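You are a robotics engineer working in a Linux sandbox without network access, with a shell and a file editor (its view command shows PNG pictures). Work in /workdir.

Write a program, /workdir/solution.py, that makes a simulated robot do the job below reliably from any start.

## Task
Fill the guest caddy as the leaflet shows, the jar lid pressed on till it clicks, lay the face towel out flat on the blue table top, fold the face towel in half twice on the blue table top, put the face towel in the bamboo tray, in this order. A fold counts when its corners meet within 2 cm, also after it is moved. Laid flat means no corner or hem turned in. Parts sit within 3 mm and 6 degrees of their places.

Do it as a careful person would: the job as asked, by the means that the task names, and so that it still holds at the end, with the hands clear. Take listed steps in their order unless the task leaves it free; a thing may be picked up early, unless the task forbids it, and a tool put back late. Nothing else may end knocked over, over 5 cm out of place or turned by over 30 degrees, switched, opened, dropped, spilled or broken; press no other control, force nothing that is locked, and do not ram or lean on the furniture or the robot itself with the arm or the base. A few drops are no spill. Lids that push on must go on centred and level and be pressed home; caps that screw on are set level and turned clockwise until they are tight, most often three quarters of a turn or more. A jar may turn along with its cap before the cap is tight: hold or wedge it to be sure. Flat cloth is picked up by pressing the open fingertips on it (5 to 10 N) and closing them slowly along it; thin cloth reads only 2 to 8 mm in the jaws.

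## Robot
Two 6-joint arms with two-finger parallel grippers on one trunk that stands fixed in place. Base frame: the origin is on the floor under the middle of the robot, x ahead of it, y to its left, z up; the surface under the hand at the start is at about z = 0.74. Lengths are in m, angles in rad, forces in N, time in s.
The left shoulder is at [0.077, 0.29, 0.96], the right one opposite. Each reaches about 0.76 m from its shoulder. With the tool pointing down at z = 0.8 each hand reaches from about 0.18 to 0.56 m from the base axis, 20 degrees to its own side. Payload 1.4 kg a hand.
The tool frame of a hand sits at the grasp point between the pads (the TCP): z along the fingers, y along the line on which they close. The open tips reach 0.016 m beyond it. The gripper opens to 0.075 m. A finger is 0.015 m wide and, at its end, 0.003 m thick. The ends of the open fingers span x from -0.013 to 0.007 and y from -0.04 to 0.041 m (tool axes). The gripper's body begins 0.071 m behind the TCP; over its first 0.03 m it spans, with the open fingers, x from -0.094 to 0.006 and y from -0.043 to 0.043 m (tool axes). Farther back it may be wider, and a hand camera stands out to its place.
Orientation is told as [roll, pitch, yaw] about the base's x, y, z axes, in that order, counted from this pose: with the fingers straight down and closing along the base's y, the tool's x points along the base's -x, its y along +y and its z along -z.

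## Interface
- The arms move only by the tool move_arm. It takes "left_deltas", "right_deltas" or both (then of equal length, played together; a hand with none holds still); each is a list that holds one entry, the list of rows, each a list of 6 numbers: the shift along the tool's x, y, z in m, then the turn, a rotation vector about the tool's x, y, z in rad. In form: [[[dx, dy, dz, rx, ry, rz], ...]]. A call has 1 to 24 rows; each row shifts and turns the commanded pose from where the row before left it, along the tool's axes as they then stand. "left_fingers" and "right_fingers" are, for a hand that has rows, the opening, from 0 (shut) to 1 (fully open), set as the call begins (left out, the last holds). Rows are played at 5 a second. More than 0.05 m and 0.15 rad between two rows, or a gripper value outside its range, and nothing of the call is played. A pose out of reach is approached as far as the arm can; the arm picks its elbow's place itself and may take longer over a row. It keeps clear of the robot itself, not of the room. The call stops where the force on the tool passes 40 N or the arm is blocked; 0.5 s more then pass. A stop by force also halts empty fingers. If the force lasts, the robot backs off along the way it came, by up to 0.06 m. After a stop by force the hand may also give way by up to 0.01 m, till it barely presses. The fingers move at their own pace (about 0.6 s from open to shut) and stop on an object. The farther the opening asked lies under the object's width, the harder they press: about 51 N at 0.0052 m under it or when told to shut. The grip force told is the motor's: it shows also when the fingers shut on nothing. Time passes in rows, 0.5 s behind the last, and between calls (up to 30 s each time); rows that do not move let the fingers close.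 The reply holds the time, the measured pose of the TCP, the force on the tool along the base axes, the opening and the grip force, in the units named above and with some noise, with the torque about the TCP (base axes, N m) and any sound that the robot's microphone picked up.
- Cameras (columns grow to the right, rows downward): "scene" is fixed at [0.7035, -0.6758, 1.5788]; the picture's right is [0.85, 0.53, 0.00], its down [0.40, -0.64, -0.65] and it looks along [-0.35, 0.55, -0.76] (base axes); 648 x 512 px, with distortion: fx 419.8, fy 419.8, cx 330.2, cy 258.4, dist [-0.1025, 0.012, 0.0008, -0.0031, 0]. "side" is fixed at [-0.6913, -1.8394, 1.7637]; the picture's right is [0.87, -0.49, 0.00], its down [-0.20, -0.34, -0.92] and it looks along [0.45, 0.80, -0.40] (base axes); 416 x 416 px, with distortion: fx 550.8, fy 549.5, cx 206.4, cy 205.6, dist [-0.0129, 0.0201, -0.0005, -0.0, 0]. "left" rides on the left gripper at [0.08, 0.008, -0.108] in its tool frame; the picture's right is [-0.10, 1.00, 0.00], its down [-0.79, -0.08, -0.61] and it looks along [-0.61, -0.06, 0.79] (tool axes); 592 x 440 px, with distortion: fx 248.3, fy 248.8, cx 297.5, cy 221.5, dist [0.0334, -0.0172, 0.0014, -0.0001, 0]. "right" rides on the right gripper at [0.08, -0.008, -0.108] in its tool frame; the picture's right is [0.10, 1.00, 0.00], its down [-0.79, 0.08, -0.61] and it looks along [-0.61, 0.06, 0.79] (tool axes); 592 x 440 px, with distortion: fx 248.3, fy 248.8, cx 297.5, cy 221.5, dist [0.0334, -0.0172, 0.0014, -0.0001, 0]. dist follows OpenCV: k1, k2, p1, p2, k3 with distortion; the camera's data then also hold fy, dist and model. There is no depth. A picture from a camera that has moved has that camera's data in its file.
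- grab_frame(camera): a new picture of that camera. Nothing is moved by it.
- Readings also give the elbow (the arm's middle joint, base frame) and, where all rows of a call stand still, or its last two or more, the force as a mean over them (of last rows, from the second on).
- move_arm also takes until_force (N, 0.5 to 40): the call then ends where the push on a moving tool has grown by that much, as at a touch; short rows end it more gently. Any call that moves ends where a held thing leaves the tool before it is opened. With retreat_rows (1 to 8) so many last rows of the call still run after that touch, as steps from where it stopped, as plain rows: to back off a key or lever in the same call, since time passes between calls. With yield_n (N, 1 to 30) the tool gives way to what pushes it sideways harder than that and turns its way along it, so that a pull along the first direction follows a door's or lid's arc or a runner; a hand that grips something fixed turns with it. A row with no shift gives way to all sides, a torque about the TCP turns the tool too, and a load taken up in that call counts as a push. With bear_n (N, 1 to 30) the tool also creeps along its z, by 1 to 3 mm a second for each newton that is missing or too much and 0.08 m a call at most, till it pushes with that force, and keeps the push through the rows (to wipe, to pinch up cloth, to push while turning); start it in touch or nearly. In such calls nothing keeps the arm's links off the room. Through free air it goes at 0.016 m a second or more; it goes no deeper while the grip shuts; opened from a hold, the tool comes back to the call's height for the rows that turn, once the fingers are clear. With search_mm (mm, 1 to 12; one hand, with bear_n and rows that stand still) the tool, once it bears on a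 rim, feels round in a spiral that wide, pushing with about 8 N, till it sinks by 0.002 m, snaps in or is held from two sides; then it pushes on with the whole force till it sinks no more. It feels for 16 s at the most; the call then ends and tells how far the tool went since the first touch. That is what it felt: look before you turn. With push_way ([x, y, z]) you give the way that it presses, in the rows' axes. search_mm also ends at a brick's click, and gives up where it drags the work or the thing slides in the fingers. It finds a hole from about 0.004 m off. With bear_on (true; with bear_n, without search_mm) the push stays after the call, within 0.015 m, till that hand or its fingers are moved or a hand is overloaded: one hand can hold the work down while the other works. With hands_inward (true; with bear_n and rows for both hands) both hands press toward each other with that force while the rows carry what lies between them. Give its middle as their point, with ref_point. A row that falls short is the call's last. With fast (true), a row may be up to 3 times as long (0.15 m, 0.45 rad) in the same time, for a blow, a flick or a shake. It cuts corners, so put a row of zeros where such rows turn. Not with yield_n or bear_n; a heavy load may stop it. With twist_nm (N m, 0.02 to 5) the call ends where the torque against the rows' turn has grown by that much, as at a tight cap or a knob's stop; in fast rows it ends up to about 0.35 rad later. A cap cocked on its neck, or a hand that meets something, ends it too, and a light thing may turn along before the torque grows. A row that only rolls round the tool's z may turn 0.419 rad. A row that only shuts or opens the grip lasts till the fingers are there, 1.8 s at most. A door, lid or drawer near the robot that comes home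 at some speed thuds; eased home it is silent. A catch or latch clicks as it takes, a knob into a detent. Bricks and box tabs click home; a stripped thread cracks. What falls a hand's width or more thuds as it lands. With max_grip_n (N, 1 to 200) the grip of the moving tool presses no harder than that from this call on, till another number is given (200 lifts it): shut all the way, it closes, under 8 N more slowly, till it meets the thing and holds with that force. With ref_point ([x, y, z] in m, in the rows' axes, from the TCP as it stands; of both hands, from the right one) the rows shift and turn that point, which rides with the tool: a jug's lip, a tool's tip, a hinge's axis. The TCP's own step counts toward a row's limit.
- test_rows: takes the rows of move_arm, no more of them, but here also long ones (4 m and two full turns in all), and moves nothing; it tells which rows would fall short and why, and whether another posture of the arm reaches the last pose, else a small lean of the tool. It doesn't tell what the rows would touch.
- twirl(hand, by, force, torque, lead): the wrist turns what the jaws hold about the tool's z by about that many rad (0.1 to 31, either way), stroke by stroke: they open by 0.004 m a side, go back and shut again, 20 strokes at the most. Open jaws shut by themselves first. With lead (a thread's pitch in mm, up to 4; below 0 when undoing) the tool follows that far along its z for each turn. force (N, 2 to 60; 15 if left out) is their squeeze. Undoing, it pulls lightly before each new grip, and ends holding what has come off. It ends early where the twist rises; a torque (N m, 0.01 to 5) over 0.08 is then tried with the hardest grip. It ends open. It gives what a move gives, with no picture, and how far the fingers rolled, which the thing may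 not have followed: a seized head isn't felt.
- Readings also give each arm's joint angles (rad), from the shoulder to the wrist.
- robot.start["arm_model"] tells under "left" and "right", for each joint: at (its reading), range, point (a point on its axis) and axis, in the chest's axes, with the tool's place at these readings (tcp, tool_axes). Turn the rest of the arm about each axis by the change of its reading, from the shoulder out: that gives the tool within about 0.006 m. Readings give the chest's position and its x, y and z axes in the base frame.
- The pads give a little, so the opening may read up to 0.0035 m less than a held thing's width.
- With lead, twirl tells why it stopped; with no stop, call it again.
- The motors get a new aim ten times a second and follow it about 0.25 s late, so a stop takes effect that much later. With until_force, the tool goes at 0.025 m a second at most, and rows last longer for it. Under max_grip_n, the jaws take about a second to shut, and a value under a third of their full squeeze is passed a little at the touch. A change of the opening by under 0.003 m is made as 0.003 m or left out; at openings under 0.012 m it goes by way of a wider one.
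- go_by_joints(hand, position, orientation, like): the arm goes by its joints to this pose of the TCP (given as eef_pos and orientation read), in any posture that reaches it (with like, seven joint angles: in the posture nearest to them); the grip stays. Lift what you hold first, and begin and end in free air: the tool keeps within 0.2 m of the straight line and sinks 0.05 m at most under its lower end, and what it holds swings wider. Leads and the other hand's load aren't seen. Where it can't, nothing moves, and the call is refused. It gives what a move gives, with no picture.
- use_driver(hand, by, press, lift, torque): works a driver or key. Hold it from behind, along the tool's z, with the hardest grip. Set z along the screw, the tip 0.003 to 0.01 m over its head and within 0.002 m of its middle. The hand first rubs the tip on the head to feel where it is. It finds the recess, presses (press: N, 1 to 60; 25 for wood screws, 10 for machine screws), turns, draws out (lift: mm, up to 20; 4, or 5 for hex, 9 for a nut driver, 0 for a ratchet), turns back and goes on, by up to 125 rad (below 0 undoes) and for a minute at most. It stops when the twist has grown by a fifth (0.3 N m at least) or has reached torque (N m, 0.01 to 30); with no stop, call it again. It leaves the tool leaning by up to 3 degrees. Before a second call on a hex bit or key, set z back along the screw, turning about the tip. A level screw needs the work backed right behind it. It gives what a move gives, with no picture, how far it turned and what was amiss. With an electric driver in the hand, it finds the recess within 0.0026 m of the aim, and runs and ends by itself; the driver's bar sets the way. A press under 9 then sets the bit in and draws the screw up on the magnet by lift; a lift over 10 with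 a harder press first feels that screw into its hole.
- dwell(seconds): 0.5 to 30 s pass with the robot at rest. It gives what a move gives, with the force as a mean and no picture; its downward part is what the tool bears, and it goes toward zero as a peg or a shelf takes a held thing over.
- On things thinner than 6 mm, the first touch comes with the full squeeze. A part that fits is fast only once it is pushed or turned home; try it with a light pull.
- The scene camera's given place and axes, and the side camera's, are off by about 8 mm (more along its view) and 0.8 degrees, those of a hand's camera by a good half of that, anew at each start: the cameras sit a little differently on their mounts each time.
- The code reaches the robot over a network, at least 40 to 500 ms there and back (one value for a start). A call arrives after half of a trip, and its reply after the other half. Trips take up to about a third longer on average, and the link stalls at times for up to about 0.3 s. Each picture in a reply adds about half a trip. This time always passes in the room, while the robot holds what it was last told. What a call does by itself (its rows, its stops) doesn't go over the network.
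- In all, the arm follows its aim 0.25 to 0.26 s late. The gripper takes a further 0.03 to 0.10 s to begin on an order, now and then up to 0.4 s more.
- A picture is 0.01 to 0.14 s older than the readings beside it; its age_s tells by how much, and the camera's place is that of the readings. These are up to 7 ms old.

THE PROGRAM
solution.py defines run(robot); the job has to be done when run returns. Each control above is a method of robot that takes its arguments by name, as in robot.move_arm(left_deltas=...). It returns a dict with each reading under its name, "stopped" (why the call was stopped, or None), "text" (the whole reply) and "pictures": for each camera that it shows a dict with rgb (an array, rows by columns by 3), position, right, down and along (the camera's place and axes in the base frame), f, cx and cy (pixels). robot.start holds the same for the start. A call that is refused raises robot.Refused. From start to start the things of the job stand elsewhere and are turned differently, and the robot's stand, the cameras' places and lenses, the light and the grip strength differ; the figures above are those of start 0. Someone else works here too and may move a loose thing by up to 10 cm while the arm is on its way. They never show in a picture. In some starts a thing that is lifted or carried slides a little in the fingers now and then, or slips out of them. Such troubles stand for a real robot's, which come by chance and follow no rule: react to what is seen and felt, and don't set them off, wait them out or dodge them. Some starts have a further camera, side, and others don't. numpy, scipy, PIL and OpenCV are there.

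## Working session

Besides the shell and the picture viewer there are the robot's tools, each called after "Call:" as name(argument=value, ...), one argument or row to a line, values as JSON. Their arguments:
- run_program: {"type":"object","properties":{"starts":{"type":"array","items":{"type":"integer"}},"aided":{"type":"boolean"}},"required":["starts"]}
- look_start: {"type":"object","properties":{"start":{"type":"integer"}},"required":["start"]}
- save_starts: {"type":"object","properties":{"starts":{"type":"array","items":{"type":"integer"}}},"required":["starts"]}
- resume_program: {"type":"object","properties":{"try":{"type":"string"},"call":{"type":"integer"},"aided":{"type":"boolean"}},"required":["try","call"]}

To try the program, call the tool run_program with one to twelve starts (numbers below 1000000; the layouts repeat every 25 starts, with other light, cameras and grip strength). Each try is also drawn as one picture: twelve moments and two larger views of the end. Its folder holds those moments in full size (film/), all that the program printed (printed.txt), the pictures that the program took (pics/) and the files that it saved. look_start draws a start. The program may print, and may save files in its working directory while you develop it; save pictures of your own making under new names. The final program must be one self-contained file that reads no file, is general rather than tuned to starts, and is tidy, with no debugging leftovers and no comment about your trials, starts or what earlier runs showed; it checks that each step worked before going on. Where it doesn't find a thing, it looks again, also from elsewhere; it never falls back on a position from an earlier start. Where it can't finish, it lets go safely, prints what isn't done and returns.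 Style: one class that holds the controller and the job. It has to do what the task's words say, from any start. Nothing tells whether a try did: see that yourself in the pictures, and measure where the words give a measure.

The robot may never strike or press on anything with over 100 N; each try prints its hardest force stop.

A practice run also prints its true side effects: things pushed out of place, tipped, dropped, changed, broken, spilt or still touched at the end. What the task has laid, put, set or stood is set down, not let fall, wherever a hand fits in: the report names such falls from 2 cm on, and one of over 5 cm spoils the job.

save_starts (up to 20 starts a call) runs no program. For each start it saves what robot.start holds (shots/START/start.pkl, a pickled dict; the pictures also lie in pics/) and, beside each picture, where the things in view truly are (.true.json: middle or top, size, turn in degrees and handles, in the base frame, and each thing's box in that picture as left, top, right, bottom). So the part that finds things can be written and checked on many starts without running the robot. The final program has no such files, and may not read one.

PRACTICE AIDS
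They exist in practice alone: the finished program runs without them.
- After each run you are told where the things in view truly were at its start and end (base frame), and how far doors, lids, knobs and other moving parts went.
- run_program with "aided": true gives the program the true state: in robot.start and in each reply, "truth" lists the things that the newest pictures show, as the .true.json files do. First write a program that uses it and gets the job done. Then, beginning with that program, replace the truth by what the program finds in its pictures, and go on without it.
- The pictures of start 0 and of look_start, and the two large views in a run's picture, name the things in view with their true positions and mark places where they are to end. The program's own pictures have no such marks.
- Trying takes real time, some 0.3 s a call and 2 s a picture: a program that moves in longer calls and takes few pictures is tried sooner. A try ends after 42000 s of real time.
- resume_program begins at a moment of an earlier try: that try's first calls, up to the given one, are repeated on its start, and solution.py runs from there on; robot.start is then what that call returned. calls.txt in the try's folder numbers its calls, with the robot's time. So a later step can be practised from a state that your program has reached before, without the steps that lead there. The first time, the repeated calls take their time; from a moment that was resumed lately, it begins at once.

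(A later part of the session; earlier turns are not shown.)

View /workdir/view/a.png

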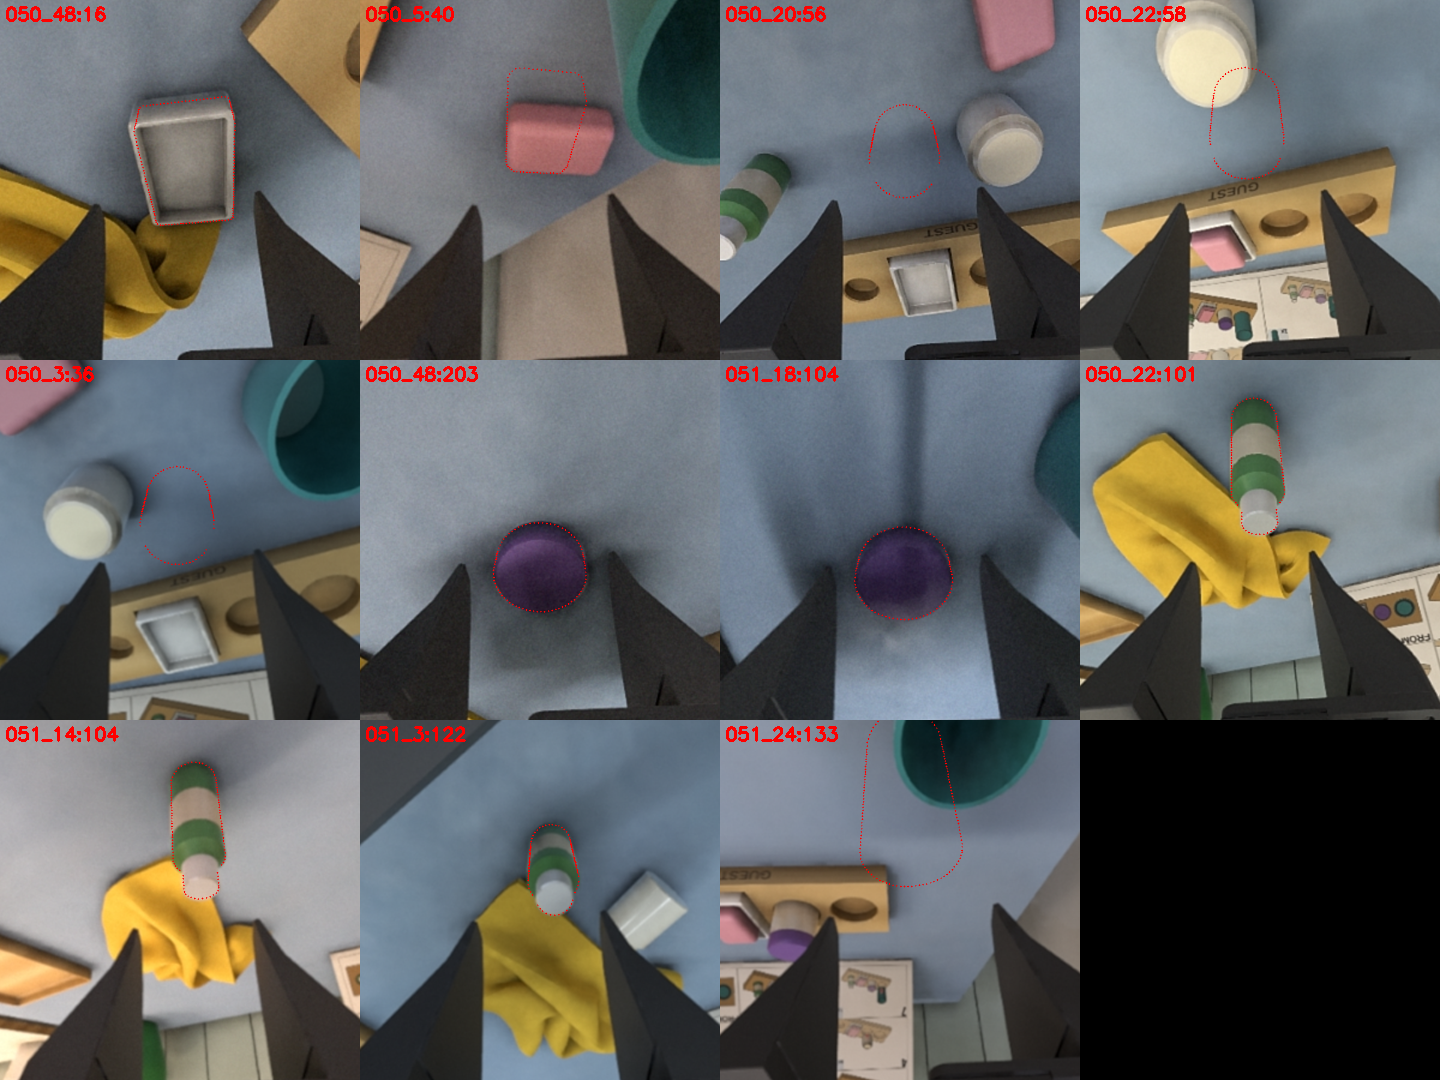

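```bash
cd /workdir/dev; ./lg.sh 051 '.' 200 3 | awk -F'[][ ]' '$2>=99' | grep -v 'grip\|see_held\|settle\|carry' | head -42; ./lg.sh 051 '.' 260 13 | awk -F'[][ ]' '$2>=50 && $2<=98' | grep -v 'see_held' | head -40
```

```text
[99 143] plan_hold jar 0 {'yaw': -0.298,'pitch': 0.0,'put_yaw': -0.396,'put_pitch': 0.0,'value': 0.013}
[101 147] fit_part jar [-0.5,-0.2,0.0] share 0.68 n 63 []
[103 150] fit_part jar [-0.6,-0.9,0.0] share 0.58 n 64 []
[106 164] STOP stopped in row 4 (left hand): the held thing left the tool; the commanded pose is now the measured one
[106 164] TROUBLE in travel stopped in row 4 (left hand): the held thing left the tool; the commanded pose is now the measured one
[107 164] SCENE [('mug',[283.0,421.0,782.0],0),('jar',[326.0,122.0,762.0],90),('dish',[429.0,309.0,761.0],0),('bottle',[242.0,86.0,784.0],0),('soap',[429.0,310.0,775.0],0),('lid',[292.0,515.0,747.0],0
[118 182] see_part jar 0.81 z0.761 LYING
[118 182] find ['caddy [-0.8,3.1,0.0] 0.4deg','tray [-1.5,-0.7,0.0] 0.2deg','dish [0.4,2.6,0.0] -0.6deg','soap [0.4,1.6,0.0] 3.4deg','lid [-4.9,3.4,0.0]','bottle [-5.1,-4.5,0.0]','mug [-3.9,1.5,0.0]',
[120 187] see_part jar 0.80 z0.761 LYING
[120 187] fit_part jar [-8.9,27.5,24.3] share 0.80 n 59 ['caddy']
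[120 187] plan_hold bottle 0 {'yaw': -0.491,'pitch': 0.0,'put_yaw': -0.014,'put_pitch': 0.0,'value': 0.014}
[122 195] fit_part bottle [-0.9,1.7,0.0] share 0.64 n 59 ['caddy','tray']
[124 198] fit_part bottle [-0.4,1.6,0.0] share 0.58 n 74 []
[129 208] go press 4.0 err [-2.8,-0.5,-1.7] F [ 0.2 -1.3  5.9] T [-154.0,3.5,-8.0] yaw 0 tilt 0
[132 213] set_down bottle [4.0,3.3,0.0]
[132 213] make_room jar True
[133 213] SCENE [('mug',[283.0,421.0,782.0],0),('jar',[326.0,122.0,762.0],90),('dish',[429.0,309.0,761.0],0),('bottle',[276.0,249.0,784.0],0),('soap',[429.0,310.0,775.0],0),('lid',[292.0,515.0,747.0],
[135 215] see_part jar 0.76 z0.761 LYING
[135 215] fit_part jar [-10.8,27.5,24.3] share 0.57 n 43 ['caddy']
[135 215] plan_hold bottle 0 {'yaw': -0.014,'pitch': 0.0,'put_yaw': 0.167,'put_pitch': 0.0,'value': 0.014}
[137 221] fit_part bottle [0.4,2.9,0.0] share 0.74 n 67 ['caddy']
[141 226] fit_part bottle [0.3,2.3,0.0] share 0.60 n 77 ['caddy']
[146 235] go press 4.0 err [-2.7,-1.2,-4.8] F [-2.3 -0.8  0.2] T [-120.0,94.5,-6.0] yaw 10 tilt 7
[149 239] set_down bottle [5.0,3.5,0.0]
[149 239] make_room jar True
[150 239] SCENE [('mug',[283.0,421.0,782.0],0),('jar',[326.0,122.0,762.0],90),('dish',[429.0,309.0,761.0],0),('bottle',[305.0,339.0,784.0],0),('soap',[429.0,310.0,775.0],0),('lid',[292.0,515.0,747.0],
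[152 242] see_part jar 0.78 z0.761 LYING
[152 242] fit_part jar [-10.8,27.4,24.3] share 0.54 n 41 ['caddy']
[152 242] plan_hold bottle 0 {'yaw': -0.033,'pitch': 0.0,'put_yaw': -0.014,'put_pitch': 0.0,'value': 0.014}
[154 250] fit_part bottle [-0.7,2.3,0.0] share 0.78 n 71 ['caddy']
[156 252] fit_part bottle [-1.0,3.0,0.0] share 0.72 n 84 []
[161 261] go press 4.0 err [-0.7,0.2,-1.1] F [ 0.6 -1.9  4.2] T [-152.0,4.5,-8.0] yaw 12 tilt 0
[164 266] set_down bottle [2.0,2.5,0.0]
[164 266] make_room jar True
[165 266] SCENE [('mug',[283.0,421.0,782.0],0),('jar',[326.0,122.0,762.0],90),('dish',[429.0,309.0,761.0],0),('bottle',[278.0,250.0,784.0],0),('soap',[429.0,310.0,775.0],0),('lid',[292.0,515.0,747.0],
[167 268] see_part jar 0.77 z0.761 LYING
[167 268] fit_part jar [-11.3,27.5,24.3] share 0.57 n 43 ['caddy']
[167 268] plan_hold bottle 0 {'yaw': -0.014,'pitch': 0.0,'put_yaw': 0.166,'put_pitch': 0.0,'value': 0.014}
[169 274] fit_part bottle [-0.2,2.5,0.0] share 0.80 n 74 ['caddy']
[172 277] fit_part bottle [0.2,2.1,0.0] share 0.64 n 81 ['caddy']
[177 286] go press 4.0 err [-0.9,-0.1,-2.1] F [-0.2 -0.6  0.6] T [-118.0,94.5,-4.0] yaw 22 tilt 6
[180 290] set_down bottle [3.0,3.2,0.0]
[51 90] settle tries 6 err [-0.4,-0.1,-0.5] from [-1.4,0.9,0.9] T [-2.0,1.5,4.0] yaw 0 tilt 0
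[51 90] goes_home soap True
[52 92] grip [(0.0473,0.1)]
[54 94] fit_part soap [0.5,0.3,0.0] 0.4deg share 0.90 n 72 ['caddy']
[54 94] leans soap False [19.8,0.4,-0.1,0.6,0.3,-1.0]
[54 94] check_seated DONE soap T [-1.0,1.5,0.0] yaw -1 tilt 0 est [-0.4,0.9,0.0] caddy [-0.2,0.9,0.0] 0.1deg
[55 96] plan_hold jar 0 {'yaw': -0.036,'pitch': 0.15,'put_yaw': -0.055,'put_pitch': 0.15,'value': 0.013}
[57 100] fit_part jar [-1.4,-0.2,0.0] share 0.73 n 69 ['caddy']
[59 104] settle tries 1 err [-0.6,-0.0,-1.2] from [1.7,-0.4,3.8] 
[60 104] fit_part jar [-1.1,-0.8,0.0] share 0.74 n 69 ['caddy']
[61 107] grip [(0.0434,23.1)]
[63 115] STOP stopped in row 12 (left hand): the held thing left the tool; the commanded pose is now the measured one
[63 115] move carry [[424,275,799],[424,275,822],[524,274,822]]
[65 115] SCENE [('mug',[324.0,387.0,782.0],0),('jar',[540.0,274.0,779.0],64),('dish',[529.0,210.0,761.0],0),('bottle',[351.0,266.0,784.0],0),('soap',[529.0,210.0,775.0],0),('lid',[433.0,373.0,747.0],0),('caddy',[530.0,240.0,751.0],0),('tray',[455.0,-420.0,751.
[66 118] grip [(0.0,26.2)]
[67 120] grip [(0.018,0.0)]
[76 138] see_part jar NOT FOUND
[84 155] see_part jar NOT FOUND
[92 173] see_part jar 0.60 z0.762
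[92 173] find ['caddy [-1.4,0.5,0.0] 0.2deg','tray [0.3,0.2,0.0] 0.2deg','dish [-0.3,-1.0,0.0] 0.2deg','soap [-0.3,-1.0,0.0] 1.2deg','lid [-0.7,1.8,0.0]','bottle [0.4,-0.3,0.0]','mug [-3.2,-2.2,0.0]','jar [3.8,-3.5,15.0]',(0.2524529446685568)]
[92 173] plan_hold jar 0 {'yaw': -0.461,'pitch': 0.15,'put_yaw': -0.056,'put_pitch': 0.15,'value': 0.013}
[94 182] fit_part jar [3.8,-3.5,15.0] share 0.10 n 8 ['caddy']
[94 182] see_part jar 0.62 z0.740
[94 182] fit_part jar [108.7,36.2,-7.0] share 0.47 n 23 ['caddy']
[94 182] plan_hold jar None None
[94 182] TROUBLE in approach no room to take the jar
[95 182] SCENE [('mug',[324.0,387.0,782.0],0),('jar',[540.0,274.0,779.0],64),('dish',[529.0,210.0,761.0],0),('bottle',[351.0,266.0,784.0],0),('soap',[529.0,210.0,775.0],0),('lid',[433.0,373.0,747.0],0),('caddy',[530.0,240.0,751.0],0),('tray',[455.0,-420.0,751.
[95 182] plan_hold lid 0 {'yaw': 0.198,'pitch': 0.0,'put_yaw': -0.235,'put_pitch': 0.0,'value': 0.014}
[97 202] fit_part lid [-0.7,1.8,0.0] share 0.46 n 41 ['caddy']
[97 202] see_part lid 0.82 z0.740
[97 202] fit_part lid [-0.7,0.7,0.0] share 0.45 n 40 ['caddy']
[98 205] settle tries 0 err [0.1,-1.0,3.4] from [0.1,-1.0,3.4] 
```

```bash
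cd /workdir/dev; cat > t_slip.py <<'E'
from lib import *
for r in sorted(glob.glob('/workdir/runs/0[4-9][0-9]_start*/log.pkl')):
    L=open(r.replace('log.pkl','log.txt')).read()
    if 'left the tool' not in L: continue
    D=pickle.load(open(r,'rb')); C=D['calls']
    for i,(n,kw,rr) in enumerate(C):
        if 'left the tool' in (rr.get('stopped') or ''):
            h='left' if 'left hand' in rr['stopped'] else 'right'
            j=max(j for j in range(i) if C[j][1].get(h+'_fingers')==0 )
            prev=[c[2] for c in C[:i] if h+'_eef_pos' in c[2]][-1]
            print(r.split('/')[3],i+1,rr['stopped'][11:30],'calls since grip',i-j,'dt %.1f'%(rr['time_s']-C[j][2]['time_s']),'grip at',C[j][2][h+'_eef_pos'],C[j][2][h+'_opening'],C[j][2][h+'_finger_force'],'from',prev[h+'_eef_pos'],'to',rr[h+'_eef_pos'],rr[h+'_opening'],rr[h+'_finger_force'],len(kw[h+'_deltas'][0]),rr.get('heard'))
E
python t_slip.py; python - <<'E'
import pickle
D=pickle.load(open('/workdir/runs/051_start3/log.pkl','rb'))
print(D['calls'][105][2]['text'][:1500])
E
```

```text
047_start26 137 row 4 (right hand): calls since grip 5 dt 9.9 grip at [0.4419, -0.2688, 0.7582] 0.0034 60.5 from [0.4249, -0.3038, 0.8527] to [0.3913, -0.3041, 0.8241] 0.0 25.9 12 None
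047_start31 30 row 3 (right hand): calls since grip 3 dt 4.7 grip at [0.5644, -0.0909, 0.7605] 0.0021 55.3 from [0.5633, -0.093, 0.7724] to [0.5592, -0.0942, 0.822] 0.0 43.4 24 None
047_start56 76 row 2 (right hand): calls since grip 1 dt 1.3 grip at [0.408, -0.1656, 0.7586] 0.0003 3.1 from [0.408, -0.1656, 0.7586] to [0.4066, -0.1643, 0.7723] 0.0 0.0 2 None
047_start65 137 row 2 (right hand): calls since grip 1 dt 1.2 grip at [0.3732, -0.1242, 0.7581] 0.001 3.1 from [0.3732, -0.1242, 0.7581] to [0.3715, -0.1246, 0.7689] 0.0003 0.1 2 None
048_start1 70 row 10 (right hand) calls since grip 3 dt 6.3 grip at [0.3121, -0.2733, 0.7579] 0.002 59.8 from [0.3105, -0.2751, 0.7737] to [0.4369, -0.2652, 0.9474] 0.0 44.5 24 None
048_start1 95 row 3 (right hand): calls since grip 1 dt 1.9 grip at [0.3369, -0.0325, 0.7595] 0.0 27.5 from [0.3369, -0.0325, 0.7595] to [0.3367, -0.0336, 0.7689] 0.0 27.7 3 None
048_start1 105 row 2 (right hand): calls since grip 1 dt 1.9 grip at [0.3409, -0.0308, 0.7598] 0.0 22.7 from [0.3409, -0.0308, 0.7598] to [0.3399, -0.0297, 0.7746] 0.0 22.2 2 None
048_start1 115 row 2 (right hand): calls since grip 1 dt 1.3 grip at [0.3442, -0.0281, 0.7599] 0.0 3.2 from [0.3442, -0.0281, 0.7599] to [0.344, -0.0262, 0.7749] 0.0 2.3 2 None
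048_start1 143 row 3 (right hand): calls since grip 1 dt 1.4 grip at [0.3325, -0.0254, 0.7595] 0.0 24.6 from [0.3325, -0.0254, 0.7595] to [0.3318, -0.0279, 0.7721] 0.0 24.2 3 None
048_start1 151 row 2 (right hand): calls since grip 1 dt 1.2 grip at [0.3391, -0.0239, 0.7593] 0.0 27.3 from [0.3391, -0.0239, 0.7593] to [0.3365, -0.0239, 0.7692] 0.0 27.4 2 None
048_start1 160 row 2 (right hand): calls since grip 1 dt 1.3 grip at [0.345, -0.0203, 0.7594] 0.0 33.8 from [0.345, -0.0203, 0.7594] to [0.3436, -0.0225, 0.7725] 0.0 33.9 2 None
048_start51 68 row 2 (right hand): calls since grip 1 dt 1.7 grip at [0.3092, -0.2766, 0.7589] 0.0 42.2 from [0.3092, -0.2766, 0.7589] to [0.3124, -0.2779, 0.7759] 0.0 42.5 2 None
048_start56 30 row 10 (right hand) calls since grip 3 dt 6.1 grip at [0.5651, -0.0873, 0.76] 0.0022 55.7 from [0.5673, -0.0909, 0.7682] to [0.4303, -0.1416, 0.9141] 0.0 43.0 24 None
048_start56 67 row 2 (right hand): calls since grip 1 dt 1.4 grip at [0.2778, 0.0764, 0.7642] 0.0 42.8 from [0.2778, 0.0764, 0.7642] to [0.2738, 0.0774, 0.7739] 0.0 43.2 2 None
048_start56 77 row 2 (right hand): calls since grip 1 dt 1.3 grip at [0.284, 0.0778, 0.7643] 0.0008 2.7 from [0.284, 0.0778, 0.7643] to [0.283, 0.0786, 0.7761] 0.0003 0.0 2 None
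048_start81 30 row 3 (right hand): calls since grip 3 dt 4.7 grip at [0.563, -0.09, 0.7606] 0.0022 55.8 from [0.5639, -0.0909, 0.7671] to [0.5586, -0.0926, 0.8148] 0.0 43.3 24 None
048_start81 84 row 2 (right hand): calls since grip 1 dt 1.9 grip at [0.4055, -0.1548, 0.7589] 0.0 39.6 from [0.4055, -0.1548, 0.7589] to [0.406, -0.1542, 0.7728] 0.0 39.3 2 None
048_start90 77 row 24 (right hand) calls since grip 3 dt 7.6 grip at [0.378, -0.1416, 0.7579] 0.0087 21.8 from [0.3769, -0.1437, 0.7652] to [0.5542, -0.1307, 0.9072] 0.0 38.1 24 None
050_start19 49 row 6 (left hand):  calls since grip 2 dt 3.9 grip at [0.3638, 0.1968, 0.7682] 0.0364 21.5 from [0.3613, 0.1985, 0.8109] to [0.3956, 0.1845, 0.8989] 0.0173 0.1 19 thud
050_start19 72 row 5 (left hand):  calls since grip 2 dt 5.1 grip at [0.3326, 0.1645, 0.7673] 0.0364 22.5 from [0.3323, 0.1638, 0.8069] to [0.3659, 0.1532, 0.8982] 0.0 0.0 13 thud
050_start20 21 row 1 (left hand):  calls since grip 2 dt 3.1 grip at [0.2736, 0.0664, 0.7725] 0.0516 25.9 from [0.2743, 0.0644, 0.8106] to [0.2748, 0.066, 0.8187] 0.0 0.1 24 None
050_start3 97 row 4 (left hand):  calls since grip 1 dt 2.3 grip at [0.2999, 0.1626, 0.7845] 0.0433 23.8 from [0.2999, 0.1626, 0.7845] to [0.3047, 0.162, 0.8426] 0.0158 0.0 4 None
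051_start13 63 row 12 (left hand): calls since grip 2 dt 7.7 grip at [0.4149, 0.2132, 0.783] 0.0434 23.1 from [0.4141, 0.2136, 0.7987] to [0.5242, 0.276, 0.8239] 0.0 26.1 12 None
051_start3 106 row 4 (left hand):  calls since grip 2 dt 11.0 grip at [0.3042, 0.1637, 0.7842] 0.0428 23.5 from [0.3067, 0.1636, 0.801] to [0.3176, 0.1733, 0.8611] 0.0058 0.0 18 None
time_s: 163.6
left_eef_pos: [0.3176, 0.1733, 0.8611]
left_orientation: [-0.019, 0.015, -0.364]
left_wrist_force: [-3.3, 0.9, 0.0]
left_moment: [-0.06, -0.05, 0.05]
left_opening: 0.0058
left_finger_force: 0.0
left_joint angles: [0.435, 0.335, 0.0, 1.922, 0.901, 1.55, 0.07]
left_elbow: [0.1571, 0.2551, 1.209]
right_eef_pos: [0.2899, -0.4175, 0.9906]
right_orientation: [0.023, -0.061, -0.262]
right_wrist_force: [-0.3, 0.0, -0.4]
right_moment: [0.0, -0.02, 0.01]
right_opening: 0.075
right_finger_force: 0.1
right_joint angles: [-0.461, 0.061, 0.0, 1.712, 1.314, 1.536, -0.199]
right_elbow: [0.092, -0.3161, 1.2238]
left joints allow a turn about the tool's z of: [2.269, -2.094]
chest position: [0.0001, 0.0002, 0.9601]
chest axes: [[1.0, 0.0, 0.0], [0.0, 1.0, 0.0], [0.0, 0.0, 1.0]]
head pan, tilt: [0.079, 1.096]
stopped in row 4 (left hand): the held thing left the tool; the commanded pose is now the measured one
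```

```bash
cd /workdir/dev; cat t_plan.py | head -30; cat > t_right.py <<'E'
from t_plan import *
J,T=true_job(5); J.leaflet=None
for n in list(J.things):
    if n not in('caddy','tray'): del J.things[n]
J.things['caddy'].p[:2]=[.9,.3]
sh=J.arms['left'].points[0]
print(np.round(J.arms['left'].limits,2).tolist())
for name in sys.argv[1:]:
  print(name,'put: rows pitch, cols radius .22..; value = room mm/yaw')
  for pitch in (-.87,-.7,-.6,.8,.97,1.1):
    row=[]
    for r in (.22,.28,.34,.4,.46):
        J.things[name]=posed(name,[sh[0]+r,sh[1],0],TABLE)
        room,yaw=J.best_hold(name,J.things[name],HOLDS[name].righting,pitch); row.append('%3.0f/%+.1f'%(room*1000,yaw) if room>0 else '   -    ')
    print('%+.2f'%pitch,' '.join(row))
  print('take: rows radius; cols top direction 0..330; feasible pitches')
  for r in (.22,.28,.34,.4,.46):
    row=[]
    for d in np.arange(0,12)*np.pi/6:
        th=J.things[name]=posed(name,[sh[0]+r,sh[1],d],TABLE,True)
        ok=[p for p in (-.8,-.6,-.45,.45,.6,.7,.85) if J.best_hold(name,th,HOLDS[name].righting,p,True)[0]>.002]
        row.append('%+.1f/%+.1f'%(min(ok+[0]),max(ok+[0])))
    print(r,' '.join(row))
E
python t_right.py jar > /tmp/o1 & python t_right.py bottle > /tmp/o2; wait; cat /tmp/o1 /tmp/o2
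```

```text
from lib import *
def true_job(s):
    J=GuestCaddyJob(Fake(load(s%25))); T=layout(s)
    if 'guest caddy' not in T and 'bamboo tray' not in T: T=layout(1)
    if 'guest caddy' not in T:
        t=T['bamboo tray']['centre']; T['guest caddy']=dict(centre=[t[0]+.075,t[1]+.66],foot_top_z=[.74],yaw=-90)
    c=T['guest caddy']['centre']; T.setdefault('leaflet',dict(centre=[c[0]+.19,c[1]-.06,.87],yaw=-90))
    for k,t in T.items():
        if NAMES.get(k) in SHAPES: p,a=true_pose(t); J.things[NAMES[k]]=Record(p=p,axes=a)
    t=T['leaflet']; a=yawed(np.radians(t['yaw']+90)); m=np.array(t['centre'])-a[:,0]*.0965
    J.leaflet=leaflet_solid(np.array([m-.21*a[:,1],m+.21*a[:,1]])[:,:2],np.ones((9,9),np.float32))
    J.table_front=J.things['caddy'].p[0]+.1-.375
    return J,T
if __name__=='__main__':
  for s in [1,2,5,7,8,9,11,12,14,18,19,20,21,22,24]:
    J,T=true_job(s)
    
    t0=time.time(); out=[]
    for n in SEATS:
        if n not in J.things: out.append(n+' ?'); J.things[n]=J.seat(n); continue
        P=J.plan_hold(n,J.seat(n)); p=J.things[n].p
        out.append('%s NONE(%.2f,%.2f)'%(n,*p[:2]) if P is None else '%s %.2f %+.1f %+.1f %2.0f %2.0f'%(n[:2],P.pitch,P.yaw,P.put_yaw,P.take*1000,P.put*1000)); J.things[n]=J.seat(n)
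    print(s,J.things['caddy'].p[:2],' | '.join(out),'%.0fs'%(time.time()-t0))
[[-2.58, 3.02], [-1.54, 2.06], [0.03, 3.05], [-1.54, 1.54], [0.03, 3.11], [-2.06, 2.06]]
jar put: rows pitch, cols radius .22..; value = room mm/yaw
-0.87   5/+0.8   5/+1.2   5/+1.4   5/+1.6   5/+1.6
-0.70  10/-0.0   9/+0.8   9/+1.2   9/+1.4   8/+1.6
-0.60  10/-0.0   9/+0.6   9/+1.0   9/+1.4   8/+1.6
+0.80   9/+1.2  10/-0.0  10/-0.0  10/-0.0  10/-0.0
+0.97   9/+1.2   9/+0.6  10/-0.0  10/-0.0  10/-0.0
+1.10    -        -        -        -        -    
take: rows radius; cols top direction 0..330; feasible pitches
0.22 -0.6/+0.0 -0.6/+0.0 -0.6/+0.0 -0.6/+0.6 +0.0/+0.7 +0.0/+0.0 +0.0/+0.0 +0.0/+0.0 +0.0/+0.7 -0.6/+0.6 -0.6/+0.0 -0.6/+0.0
0.28 -0.5/+0.0 -0.6/+0.0 -0.6/+0.0 -0.6/+0.7 -0.6/+0.8 +0.0/+0.8 +0.0/+0.6 +0.0/+0.8 -0.6/+0.8 -0.6/+0.7 -0.6/+0.0 -0.6/+0.0
0.34 +0.0/+0.0 +0.0/+0.0 -0.6/+0.0 -0.6/+0.7 -0.6/+0.8 +0.0/+0.8 +0.0/+0.8 +0.0/+0.8 -0.6/+0.8 -0.6/+0.7 -0.6/+0.0 +0.0/+0.0
0.4 +0.0/+0.0 +0.0/+0.0 +0.0/+0.0 -0.6/+0.8 -0.6/+0.8 +0.0/+0.8 +0.0/+0.8 +0.0/+0.8 -0.6/+0.8 -0.6/+0.8 +0.0/+0.0 +0.0/+0.0
0.46 +0.0/+0.0 +0.0/+0.0 +0.0/+0.0 -0.6/+0.8 -0.6/+0.8 +0.0/+0.8 +0.0/+0.8 +0.0/+0.8 -0.6/+0.8 -0.6/+0.8 +0.0/+0.0 +0.0/+0.0
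[[-2.58, 3.02], [-1.54, 2.06], [0.03, 3.05], [-1.54, 1.54], [0.03, 3.11], [-2.06, 2.06]]
bottle put: rows pitch, cols radius .22..; value = room mm/yaw
-0.87   9/+1.0   9/+1.2   9/+1.4   8/+1.6   8/+1.8
-0.70   9/+0.6   9/+1.0   9/+1.4   8/+1.6   8/+1.6
-0.60  10/-0.0   9/+0.8   9/+1.2   9/+1.4   8/+1.6
+0.80   9/+1.2  10/-0.0  10/-0.0  10/-0.0  10/-0.0
+0.97   9/+1.2   9/+0.6  10/-0.0  10/-0.0  10/-0.0
+1.10    -       2/+0.6   3/-0.0   3/-0.0   3/-0.0
take: rows radius; cols top direction 0..330; feasible pitches
0.22 -0.6/+0.0 -0.6/+0.0 -0.6/+0.0 -0.6/+0.6 +0.0/+0.8 +0.0/+0.0 +0.0/+0.0 +0.0/+0.0 +0.0/+0.8 -0.6/+0.6 -0.6/+0.0 -0.6/+0.0
0.28 -0.5/+0.0 -0.5/+0.0 -0.6/+0.0 -0.6/+0.7 -0.6/+0.8 +0.0/+0.8 +0.0/+0.7 +0.0/+0.8 -0.6/+0.8 -0.6/+0.7 -0.6/+0.0 -0.5/+0.0
0.34 +0.0/+0.0 +0.0/+0.0 -0.6/+0.0 -0.6/+0.7 -0.6/+0.8 +0.0/+0.8 +0.0/+0.8 +0.0/+0.8 -0.6/+0.8 -0.6/+0.7 -0.6/+0.0 +0.0/+0.0
0.4 +0.0/+0.0 +0.0/+0.0 +0.0/+0.0 -0.6/+0.8 -0.6/+0.8 +0.0/+0.8 +0.0/+0.8 +0.0/+0.8 -0.6/+0.8 -0.6/+0.8 +0.0/+0.0 +0.0/+0.0
0.46 +0.0/+0.0 +0.0/+0.0 +0.0/+0.0 -0.6/+0.8 -0.6/+0.8 +0.0/+0.8 +0.0/+0.8 +0.0/+0.8 -0.6/+0.8 -0.6/+0.8 +0.0/+0.0 +0.0/+0.0
```

```bash
cd /workdir/dev; cat > t_held2.py <<'E'
from t_shape import *
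def both(h):
    v=h.v; turn=np.kron(np.eye(2),v.tool); rocks=.01+abs(h.held.plan.grip.aside); p,axes=v.tcp+v.tool@h.held.p,v.tool@h.held.axes
    fw=unit(at(-v.tool[:,0]+v.tool[:,2],0)); B=np.array([fw,np.cross(UP,fw),UP]); out=[]
    for sp,sh in (([rocks, 0.015, 0.02, 0.003, 0.0007, 0.002], (0.0, 0.004, -0.004)),([rocks, 0.1, 0.02, 0.006, 0.0007, 0.006], (0.0, 0.007, -0.007, 0.014))):
        f=fit_closely(v,h.n,p,axes,turn@np.diag(sp)**2@turn.T,h.hidden,sh)
        f.err=B@(f.p+f.axes[:,2]*SHAPES[h.n].size[2]/2-h.centre)*1000; f.t=np.r_[f.twist[:3]@v.tool,f.twist[3:]@v.tool][[1,3,5]]*1000; out.append(f)
    return out
for n in sys.argv[1:]:
    H=loads('held',n); c=0
    for h in H:
        a,b=both(h); swung=norm(b.twist[:3])>.09 and b.count>a.count; pick=b if swung or b.count>1.12*a.count else a
        if pick is b or h.tilt>1 or norm(pick.err[:2])>1.9:
            print(n,h.r,h.k,'first' if h.first else '','tilt',h.tilt,'| firm',a.count,'%.2f'%a.share,a.t.round(),a.err.round(1),'| slid'+'*'*(pick is b),b.count,'%.2f'%b.share,b.t.round(),b.err.round(1))
    print(n,len(H))
E
python t_held2.py bottle jar mug > /tmp/o1 & python t_held2.py dish soap lid > /tmp/o2; wait; cat /tmp/o1 /tmp/o2 | sed 's/  */ /g'
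```

```text
bottle 050_22 112 tilt 2 | firm 68 0.78 [-3. 1. -3.] [-0.4 -0.3 1.1] | slid 67 0.77 [-35. 1. -4.] [-2. -0.3 1.7]
bottle 051_10 91 first tilt 0 | firm 58 0.85 [-2. -1. -1.] [ 0.3 -0.5 -0.2] | slid* 63 0.78 [-107. -5. 8.] [-0.8 -0.4 -8.9]
bottle 051_10 93 tilt 5 | firm 59 0.87 [-2. -1. -1.] [ 0.6 -0.6 -0.2] | slid 61 0.81 [-73. -3. 4.] [-1.1 -0.5 -4.9]
bottle 051_14 113 first tilt 1 | firm 62 0.79 [-1. -4. 1.] [ 5. -0.5 -4.6] | slid 62 0.79 [-3. -4. 1.] [ 4.7 -0.4 -4.3]
bottle 051_14 115 tilt 1 | firm 54 0.63 [ 4. -3. 1.] [ 4.7 -0.3 -3.7] | slid 54 0.67 [ 2. -2. -4.] [ 0.9 -0.1 0.2]
bottle 051_16 90 first tilt 0 | firm 61 0.86 [-10. 0. -2.] [-0.7 -0.3 1. ] | slid* 67 0.71 [90. 6. 13.] [ -1.7 -0.4 -14.6]
bottle 051_19 134 first tilt 0 | firm 55 0.82 [-4. -0. 0.] [ 3.1 -0.4 -1.6] | slid 61 0.91 [-68. -1. 0.] [ 0.7 -0.2 -1.3]
bottle 051_19 136 tilt 1 | firm 53 0.78 [-2. -0. 0.] [ 2.5 -0.7 -1.8] | slid 54 0.63 [-70. 4. 8.] [ 0.9 -0.5 -10.8]
bottle 051_24 123 first tilt 1 | firm 64 0.71 [-4. -1. -2.] [ 2.2 -0.5 -1.4] | slid 64 0.69 [-46. -1. -2.] [ 1. -0.4 -1.4]
bottle 051_24 125 tilt 1 | firm 62 0.69 [-1. -1. -3.] [ 2.2 -0.6 -1. ] | slid 61 0.69 [-13. -1. -3.] [ 1.8 -0.6 -1. ]
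bottle 051_3 145 first tilt 0 | firm 58 0.82 [-7. -0. -0.] [ 0.1 -0.2 0.3] | slid* 66 0.80 [-108. -4. 8.] [-0.9 -0.1 -8.5]
bottle 051_3 160 first tilt 1 | firm 57 0.85 [-7. -2. -0.] [ 1.3 -1.1 0.3] | slid* 62 0.75 [-151. -7. 10.] [ -0.5 -1. -10.1]
bottle 051_3 176 first tilt 0 | firm 59 0.81 [-8. 1. 1.] [ 0.1 -0.8 0.8] | slid* 68 0.82 [-99. -2. 8.] [-0.8 -0.7 -7. ]
bottle 051_3 191 first tilt 0 | firm 53 0.80 [-1. -2. -2.] [ 1.4 -1.3 0.1] | slid* 63 0.76 [-144. -7. 9.] [ -0.1 -1.3 -10.9]
bottle 051_3 206 first tilt 0 | firm 55 0.80 [-2. -1. -0.] [ 0.8 -0.8 0.8] | slid* 62 0.77 [-119. -5. 8.] [-0.6 -1. -8.2]
bottle 051_3 221 first tilt 1 | firm 55 0.77 [-15. -2. 2.] [ 0.3 -1.3 0.3] | slid* 63 0.74 [-114. -5. 10.] [-0.7 -1.3 -7.9]
bottle 051_3 236 first tilt 0 | firm 56 0.81 [-3. -1. -1.] [ 0.4 -0.4 0.7] | slid* 63 0.77 [-114. -5. 7.] [-1. -0.3 -7.6]
bottle 051_3 266 first tilt 0 | firm 56 0.79 [-2. -1. -2.] [ 0.6 -0.9 1.1] | slid* 65 0.78 [-120. -4. 6.] [-1.2 -0.8 -7.5]
bottle 051_3 281 first tilt 1 | firm 52 0.79 [-1. -2. -1.] [ 1.9 -0.8 -0.7] | slid 55 0.83 [-19. -2. -3.] [ 0.7 -0.8 0.7]
bottle 051_5 222 first tilt 0 | firm 50 0.69 [-0. -1. -1.] [-0.2 -0.1 0.8] | slid* 54 0.61 [-107. -5. 10.] [ 2.5 -1. -8.5]
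bottle 40
jar 050_18 84 tilt 2 | firm 67 0.96 [ 1. -1. -2.] [-0.1 -0.2 -1.2] | slid 65 0.93 [-6. -1. -2.] [-0.4 -0.2 -0.9]
jar 050_2 68 tilt 3 | firm 65 0.92 [-11. -0. 3.] [0.3 0.3 0.2] | slid 59 0.83 [-25. -0. 2.] [-0. 0.3 0.6]
jar 050_48 92 tilt 4 | firm 65 0.81 [-30. 0. -0.] [ 0.9 1. -1.7] | slid 63 0.81 [ 0. 3. -2.] [0.2 0.8 1.4]
jar 051_19 97 first tilt 0 | firm 58 0.69 [-11. -1. -4.] [-1.8 0.2 0.8] | slid* 66 0.80 [-34. -1. -3.] [-1.6 -0. 0.7]
jar 051_23 86 first tilt 1 | firm 76 0.92 [-6. 1. -3.] [-0.6 -0.2 -2.1] | slid* 86 0.98 [-7. 2. -6.] [-0.7 -0.2 1.5]
jar 051_23 88 tilt 0 | firm 73 0.89 [-3. 0. -2.] [-0.1 -0.3 -2. ] | slid* 86 0.99 [-10. 2. -5.] [-0.2 -0.3 1.3]
jar 36
mug 050_2 134 tilt 2 | firm 100 0.83 [13. -1. -3.] [ 0.8 -0.6 -0.3] | slid 103 0.84 [35. -1. -2.] [ 1.9 -0.7 -0.7]
mug 051_5 43 first tilt 1 | firm 107 0.89 [-1. -4. -3.] [ 1.2 -1.6 -0.3] | slid 109 0.91 [-5. -4. -3.] [ 1.2 -1.6 -0.2]
mug 25
dish 050_20 47 tilt 3 | firm 106 0.95 [-21. 1. 2.] [-0. -0.7 -0.1] | slid 78 0.72 [21. -1. 3.] [ 2.7 -0.7 -0.9]
dish 050_37 30 tilt 3 | firm 93 0.88 [ 5. -1. -4.] [-0.2 -1.1 -0.7] | slid 93 0.88 [ 9. -0. -4.] [-0.2 -1.1 -0.5]
dish 050_5 27 tilt 2 | firm 101 0.90 [42. 1. -5.] [ 0.9 -0.5 -1.1] | slid 101 0.90 [55. 2. -6.] [ 0.6 -0.5 -0.7]
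dish 46
soap 050_20 79 first tilt 1 | firm 51 0.66 [ 1. -1. -2.] [ 0.3 -0.2 -0.2] | slid* 59 0.74 [-92. 18. -9.] [-18.4 -0.4 10.4]
soap 050_20 84 tilt 2 | firm 60 0.88 [ 3. -1. -2.] [ 0.1 -0.8 -0.4] | slid* 65 0.94 [99. 1. -4.] [-0.4 -0.9 1.8]
soap 050_24 55 tilt 1 | firm 53 0.80 [25. -2. -1.] [ 2.3 -0.6 -0.8] | slid 57 0.85 [39. -1. -2.] [ 0.9 -0.5 -0.3]
soap 050_37 65 first tilt 2 | firm 64 0.70 [ 2. -2. 3.] [ 0.4 -0.2 -0.1] | slid 64 0.69 [46. -1. 3.] [ 0.4 0.1 -0.2]
soap 050_37 70 tilt 7 | firm 69 0.77 [ 2. -1. 3.] [ 0.7 -0.7 -0.3] | slid 70 0.78 [16. -1. 3.] [ 0.6 -0.7 -0.1]
soap 050_3 63 tilt 2 | firm 70 0.83 [ 7. 2. -0.] [-0.7 0.2 -0.5] | slid 68 0.79 [26. 1. 1.] [-0.5 0.2 -1.5]
soap 050_5 324 tilt 0 | firm 48 0.62 [15. 2. -0.] [ 1.7 -0.3 -1.5] | slid* 59 0.68 [-127. 6. -2.] [-4. 0.2 -1.9]
soap 050_5 453 tilt 2 | firm 53 0.73 [19. -1. -1.] [ 0.8 -0.5 -0.2] | slid 56 0.82 [46. 0. -2.] [-0.7 -0.3 0.8]
soap 050_5 715 tilt 2 | firm 53 0.76 [16. -0. -0.] [ 1.4 -0.1 -1.1] | slid 52 0.78 [46. 1. -2.] [ 0.2 0. -0.2]
soap 051_19 79 tilt 1 | firm 49 0.75 [23. 3. 0.] [ 1.5 -1. -1.2] | slid* 56 0.86 [57. 4. -2.] [-0.8 -0.6 0.2]
soap 051_24 46 first tilt 1 | firm 49 0.70 [15. 1. -2.] [ 2.1 -0.6 -0.3] | slid* 56 0.79 [35. 2. -4.] [ 0.4 -0.6 0.3]
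soap 051_24 48 tilt 0 | firm 61 0.90 [20. 1. -2.] [ 1.8 -0.9 -0.7] | slid 63 0.93 [33. 2. -4.] [ 0.5 -0.9 -0.2]
soap 051_3 83 first tilt 18 | firm 37 0.46 [ 5. -0. -4.] [ 0.5 0.3 -0.5] | slid* 43 0.54 [40. -1. -4.] [ 1.4 0.2 -0.6]
soap 051_3 85 tilt 18 | firm 36 0.44 [ 3. 1. -5.] [-0.1 0.3 -0.2] | slid* 43 0.57 [-28. 0. -7.] [0.2 1. 2.5]
soap 051_5 86 first tilt 1 | firm 52 0.74 [12. -1. -0.] [ 2.3 -1.1 -1.9] | slid 56 0.80 [47. 1. -3.] [-0.2 -0.8 -0.1]
soap 051_5 88 tilt 0 | firm 54 0.76 [ 4. -0. -2.] [ 1.9 -0.9 -0.2] | slid 54 0.78 [26. 1. -4.] [ 0.3 -0.8 0.7]
soap 64
lid 050_2 83 first tilt 2 | firm 53 0.88 [-13. 1. -2.] [-0.9 -0.1 1.6] | slid 58 0.94 [-77. -1. 0.] [ 0.7 -0.2 -0.5]
lid 050_2 88 tilt 1 | firm 46 0.75 [-12. 1. -2.] [-0.1 -0.2 1.7] | slid* 55 0.90 [-101. -1. 1.] [ 1.6 -0.3 -0.8]
lid 050_37 133 tilt 2 | firm 54 1.00 [-3. 1. -0.] [ 1.3 0.5 -0.7] | slid 53 1.00 [-20. 1. -1.] [ 1.1 0.4 -0.4]
lid 051_13 156 first tilt 0 | firm 52 0.93 [-8. 1. -1.] [ 0.6 -0. -0. ] | slid* 56 0.82 [114. -8. 7.] [10.4 -1. -8.2]
lid 051_23 218 first tilt 90 | firm 19 0.36 [-19. 4. -8.] [ 14.1 1.1 -11.2] | slid* 24 0.50 [-33. 7. -11.] [11.6 0. -7.9]
lid 051_23 220 tilt 89 | firm 19 0.37 [-19. 4. -7.] [ 14.9 1.5 -12. ] | slid* 27 0.55 [ 11. 7. -11.] [12. 0.2 -7.9]
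lid 051_23 336 first tilt 180 | firm 54 0.90 [-10. 4. -5.] [ 0. -0.3 2.2] | slid 54 0.90 [12. 5. -7.] [-0.7 -0.1 3.3]
lid 051_23 338 tilt 179 | firm 52 0.88 [-10. 3. -5.] [ 1. -0.6 1.8] | slid 53 0.90 [-16. 4. -5.] [ 0.5 -0.4 2.3]
lid 051_23 435 first tilt 179 | firm 49 0.82 [13. -2. 3.] [ 5.6 -0.9 -7.2] | slid 54 0.82 [44. -2. 3.] [ 5.6 -1. -6.8]
lid 40
```

```bash
cd /workdir/dev; cat > t_hv.py <<'E'
from t_held import *
ims=[]
for a in sys.argv[1:]:
    n,r,k=a.split(':'); h=next(h for h in loads('held',n) if h.r==r and h.k==int(k)); f,e,t=fit(h); v=h.v; print(a,f.share,e.round(1))
    pts,nr=outline(v,n,f.p,f.axes); px=project(v,pts); s=4; o=big(v,s); dots(o,px,s,r=1); c=(px.mean(0)*s).astype(int); ims.append(o[max(c[1]-380,0):,max(c[0]-230,0):][:760,:460])
cv2.imwrite('/workdir/view/a.png',np.hstack(ims))
E
python t_hv.py bottle:051_14:113 bottle:051_19:134 bottle:051_3:145 bottle:051_10:91
```

```text
bottle:051_14:113 0.7948717948717948 [ 5.  -0.5 -4.6]
bottle:051_19:134 0.8208955223880597 [ 3.1 -0.4 -1.6]
bottle:051_3:145 0.8169014084507042 [ 0.1 -0.2  0.3]
bottle:051_10:91 0.8529411764705882 [ 0.3 -0.5 -0.2]
```

View /workdir/view/a.png

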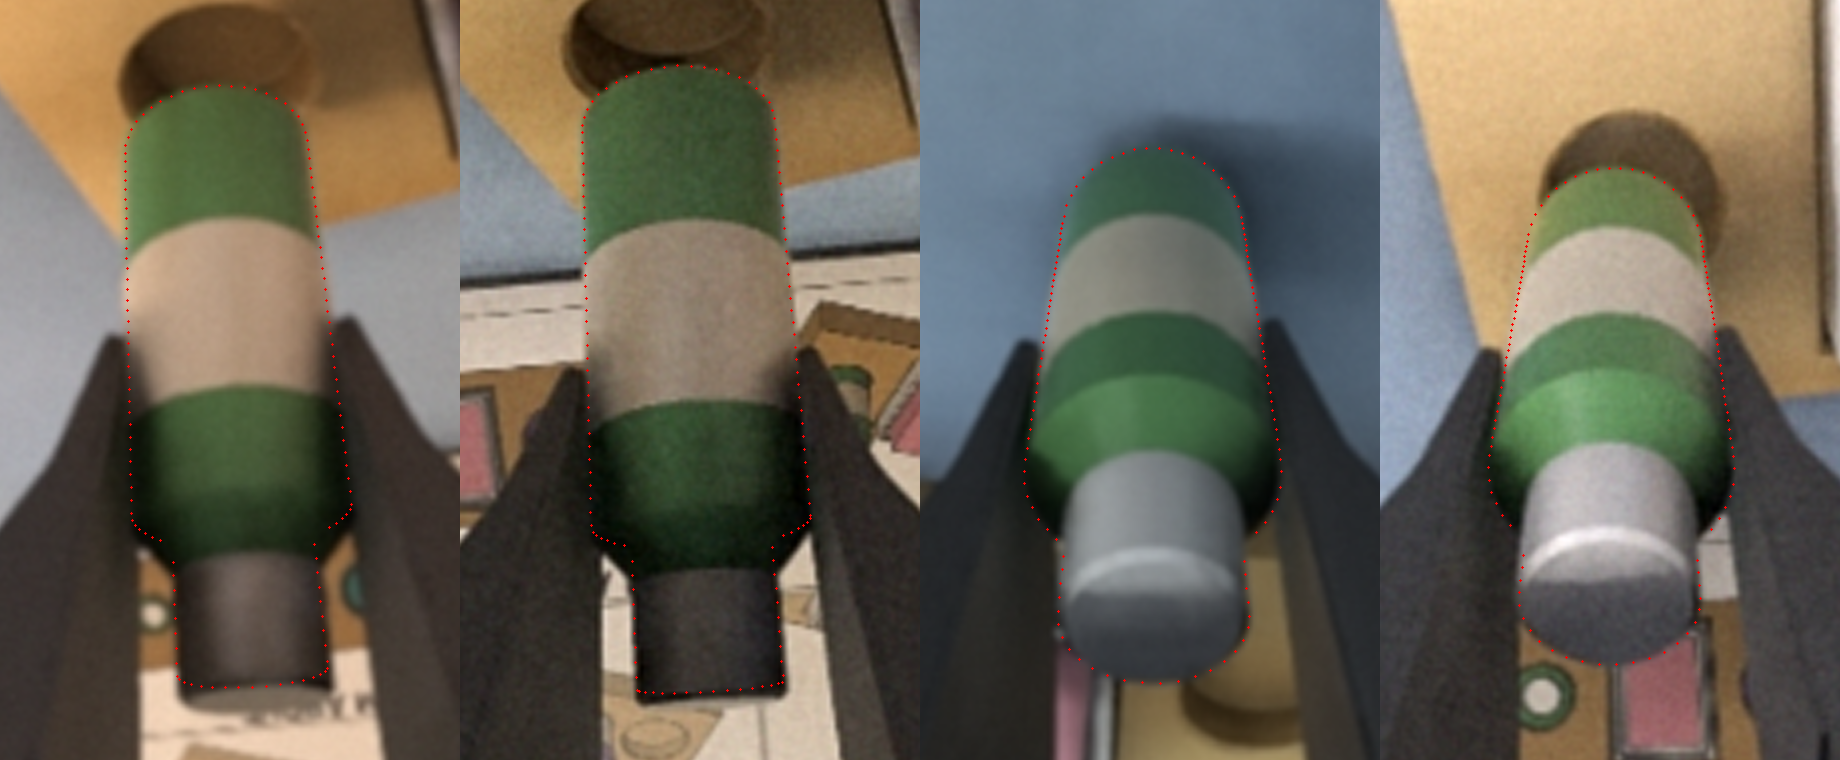

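```bash
cd /workdir/dev; cat > t_held3.py <<'E'
from t_held import *
for n in sys.argv[1:]:
    hs=[h for h in loads('held',n) if h.first and h.tilt<=1 and abs(h.held.plan.grip.aside)==0]; E=[]; T=[]
    for h in hs:
        v=h.v; fw=unit(at(-v.tool[:,0]+v.tool[:,2],0)); B=np.array([fw,np.cross(UP,fw),UP])
        e=v.tcp+v.tool@(h.held.p+h.held.axes[:,2]*SHAPES[n].size[2]/2)-h.centre; E.append(B@e*1000); T.append(e@v.tool*1000)
    print(n,'prior err',np.median(E,0).round(1),np.std(E,0).round(1),'tool',np.median(T,0).round(1),np.std(T,0).round(1))
    for sx,sz in ((.003,.002),(.001,.002),(.0005,.002),(.001,.001)):
        report(f'   {sx} {sz}',hs,[.01,.015,.02,sx,.0007,sz])
E
python t_held3.py bottle jar mug > /tmp/o1 & python t_held3.py dish soap > /tmp/o2; wait; cat /tmp/o1 /tmp/o2 | sed 's/  */ /g'
```

```text
bottle prior err [ 0.1 0.2 -0.5] [1.3 0.5 1.6] tool [-0. 0.2 0.6] [1. 0.5 1.7]
 0.003 0.002 27 err [ 0.6 -0.4 0.3] [1.2 0.5 1.2] tilt -2.0 5.0 count 59.0 share 0.82 min 0.69
 0.001 0.002 27 err [ 0.5 -0.3 0.6] [1.1 0.5 1.1] tilt -3.0 5.0 count 59.0 share 0.82 min 0.68
 0.0005 0.002 27 err [ 0.2 -0.3 0.7] [0.9 0.5 0.9] tilt -1.0 7.0 count 54.0 share 0.76 min 0.39
 0.001 0.001 27 err [ 0.8 -0.4 0.3] [1.1 0.5 1.1] tilt 1.0 7.0 count 58.0 share 0.81 min 0.65
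jar prior err [-0.5 -0.1 -2.2] [1.2 0.4 2.1] tool [ 0.2 -0.1 2.1] [1.2 0.4 2.1]
 0.003 0.002 18 err [-0.3 -0.2 -0.2] [0.6 0.4 0.9] tilt -3.0 5.0 count 68.0 share 0.91 min 0.69
 0.001 0.002 18 err [-0.3 -0.2 -0.3] [0.5 0.4 0.8] tilt -3.0 5.0 count 68.0 share 0.92 min 0.72
 0.0005 0.002 18 err [-0.2 -0.2 -0.2] [0.6 0.4 0.8] tilt -4.0 5.0 count 67.0 share 0.90 min 0.71
 0.001 0.001 18 err [-0. -0.3 -0.4] [0.5 0.4 1. ] tilt -1.0 10.0 count 68.0 share 0.91 min 0.66
mug prior err [-0.1 -0.6 -1.8] [1. 0.9 1.6] tool [ 0.1 -0.6 1.8] [0.9 1. 1.7]
 0.003 0.002 14 err [ 0.5 -0.3 -0.2] [0.6 0.6 0.9] tilt 6.0 5.0 count 106.0 share 0.88 min 0.78
 0.001 0.002 14 err [ 0.4 -0.3 -0.2] [0.6 0.6 0.9] tilt 6.0 5.0 count 106.0 share 0.88 min 0.78
 0.0005 0.002 14 err [ 0.4 -0.4 -0.1] [0.6 0.7 0.9] tilt 9.0 8.0 count 103.0 share 0.86 min 0.55
 0.001 0.001 14 err [ 0.5 -0.3 -0.4] [0.7 0.6 0.9] tilt 9.0 7.0 count 106.0 share 0.88 min 0.79
dish prior err [ 0.8 -0.4 -3. ] [1.3 0.4 2.4] tool [-0.6 -0.4 3. ] [1.4 0.4 2.2]
 0.003 0.002 21 err [ 0.3 -0.2 -0.1] [0.3 0.3 0.5] tilt 8.0 12.0 count 94.0 share 0.88 min 0.72
 0.001 0.002 21 err [ 0.3 -0.2 -0.1] [0.3 0.3 0.5] tilt 8.0 11.0 count 94.0 share 0.88 min 0.68
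 0.0005 0.002 21 err [ 0.3 -0.3 -0. ] [0.8 0.4 0.9] tilt 4.0 14.0 count 93.0 share 0.87 min 0.66
 0.001 0.001 21 err [ 0.5 -0.3 -0.5] [0.6 0.4 1.3] tilt 3.0 12.0 count 91.0 share 0.85 min 0.57
soap prior err [ 0.5 -0.6 -1.1] [1.6 0.5 1.4] tool [-0.3 -0.6 1.4] [1.4 0.5 1.4]
 0.003 0.002 30 err [ 0.4 -0.5 -0.3] [0.8 0.4 0.7] tilt 7.0 9.0 count 60.0 share 0.83 min 0.63
 0.001 0.002 30 err [ 0.4 -0.5 -0.4] [1. 0.4 0.7] tilt 7.0 8.0 count 59.0 share 0.82 min 0.61
 0.0005 0.002 30 err [ 0.3 -0.5 -0.3] [1.4 0.4 0.9] tilt 5.0 11.0 count 58.0 share 0.81 min 0.64
 0.001 0.001 30 err [ 0.6 -0.5 -0.6] [1.1 0.4 0.7] tilt 5.0 9.0 count 58.0 share 0.81 min 0.62
```

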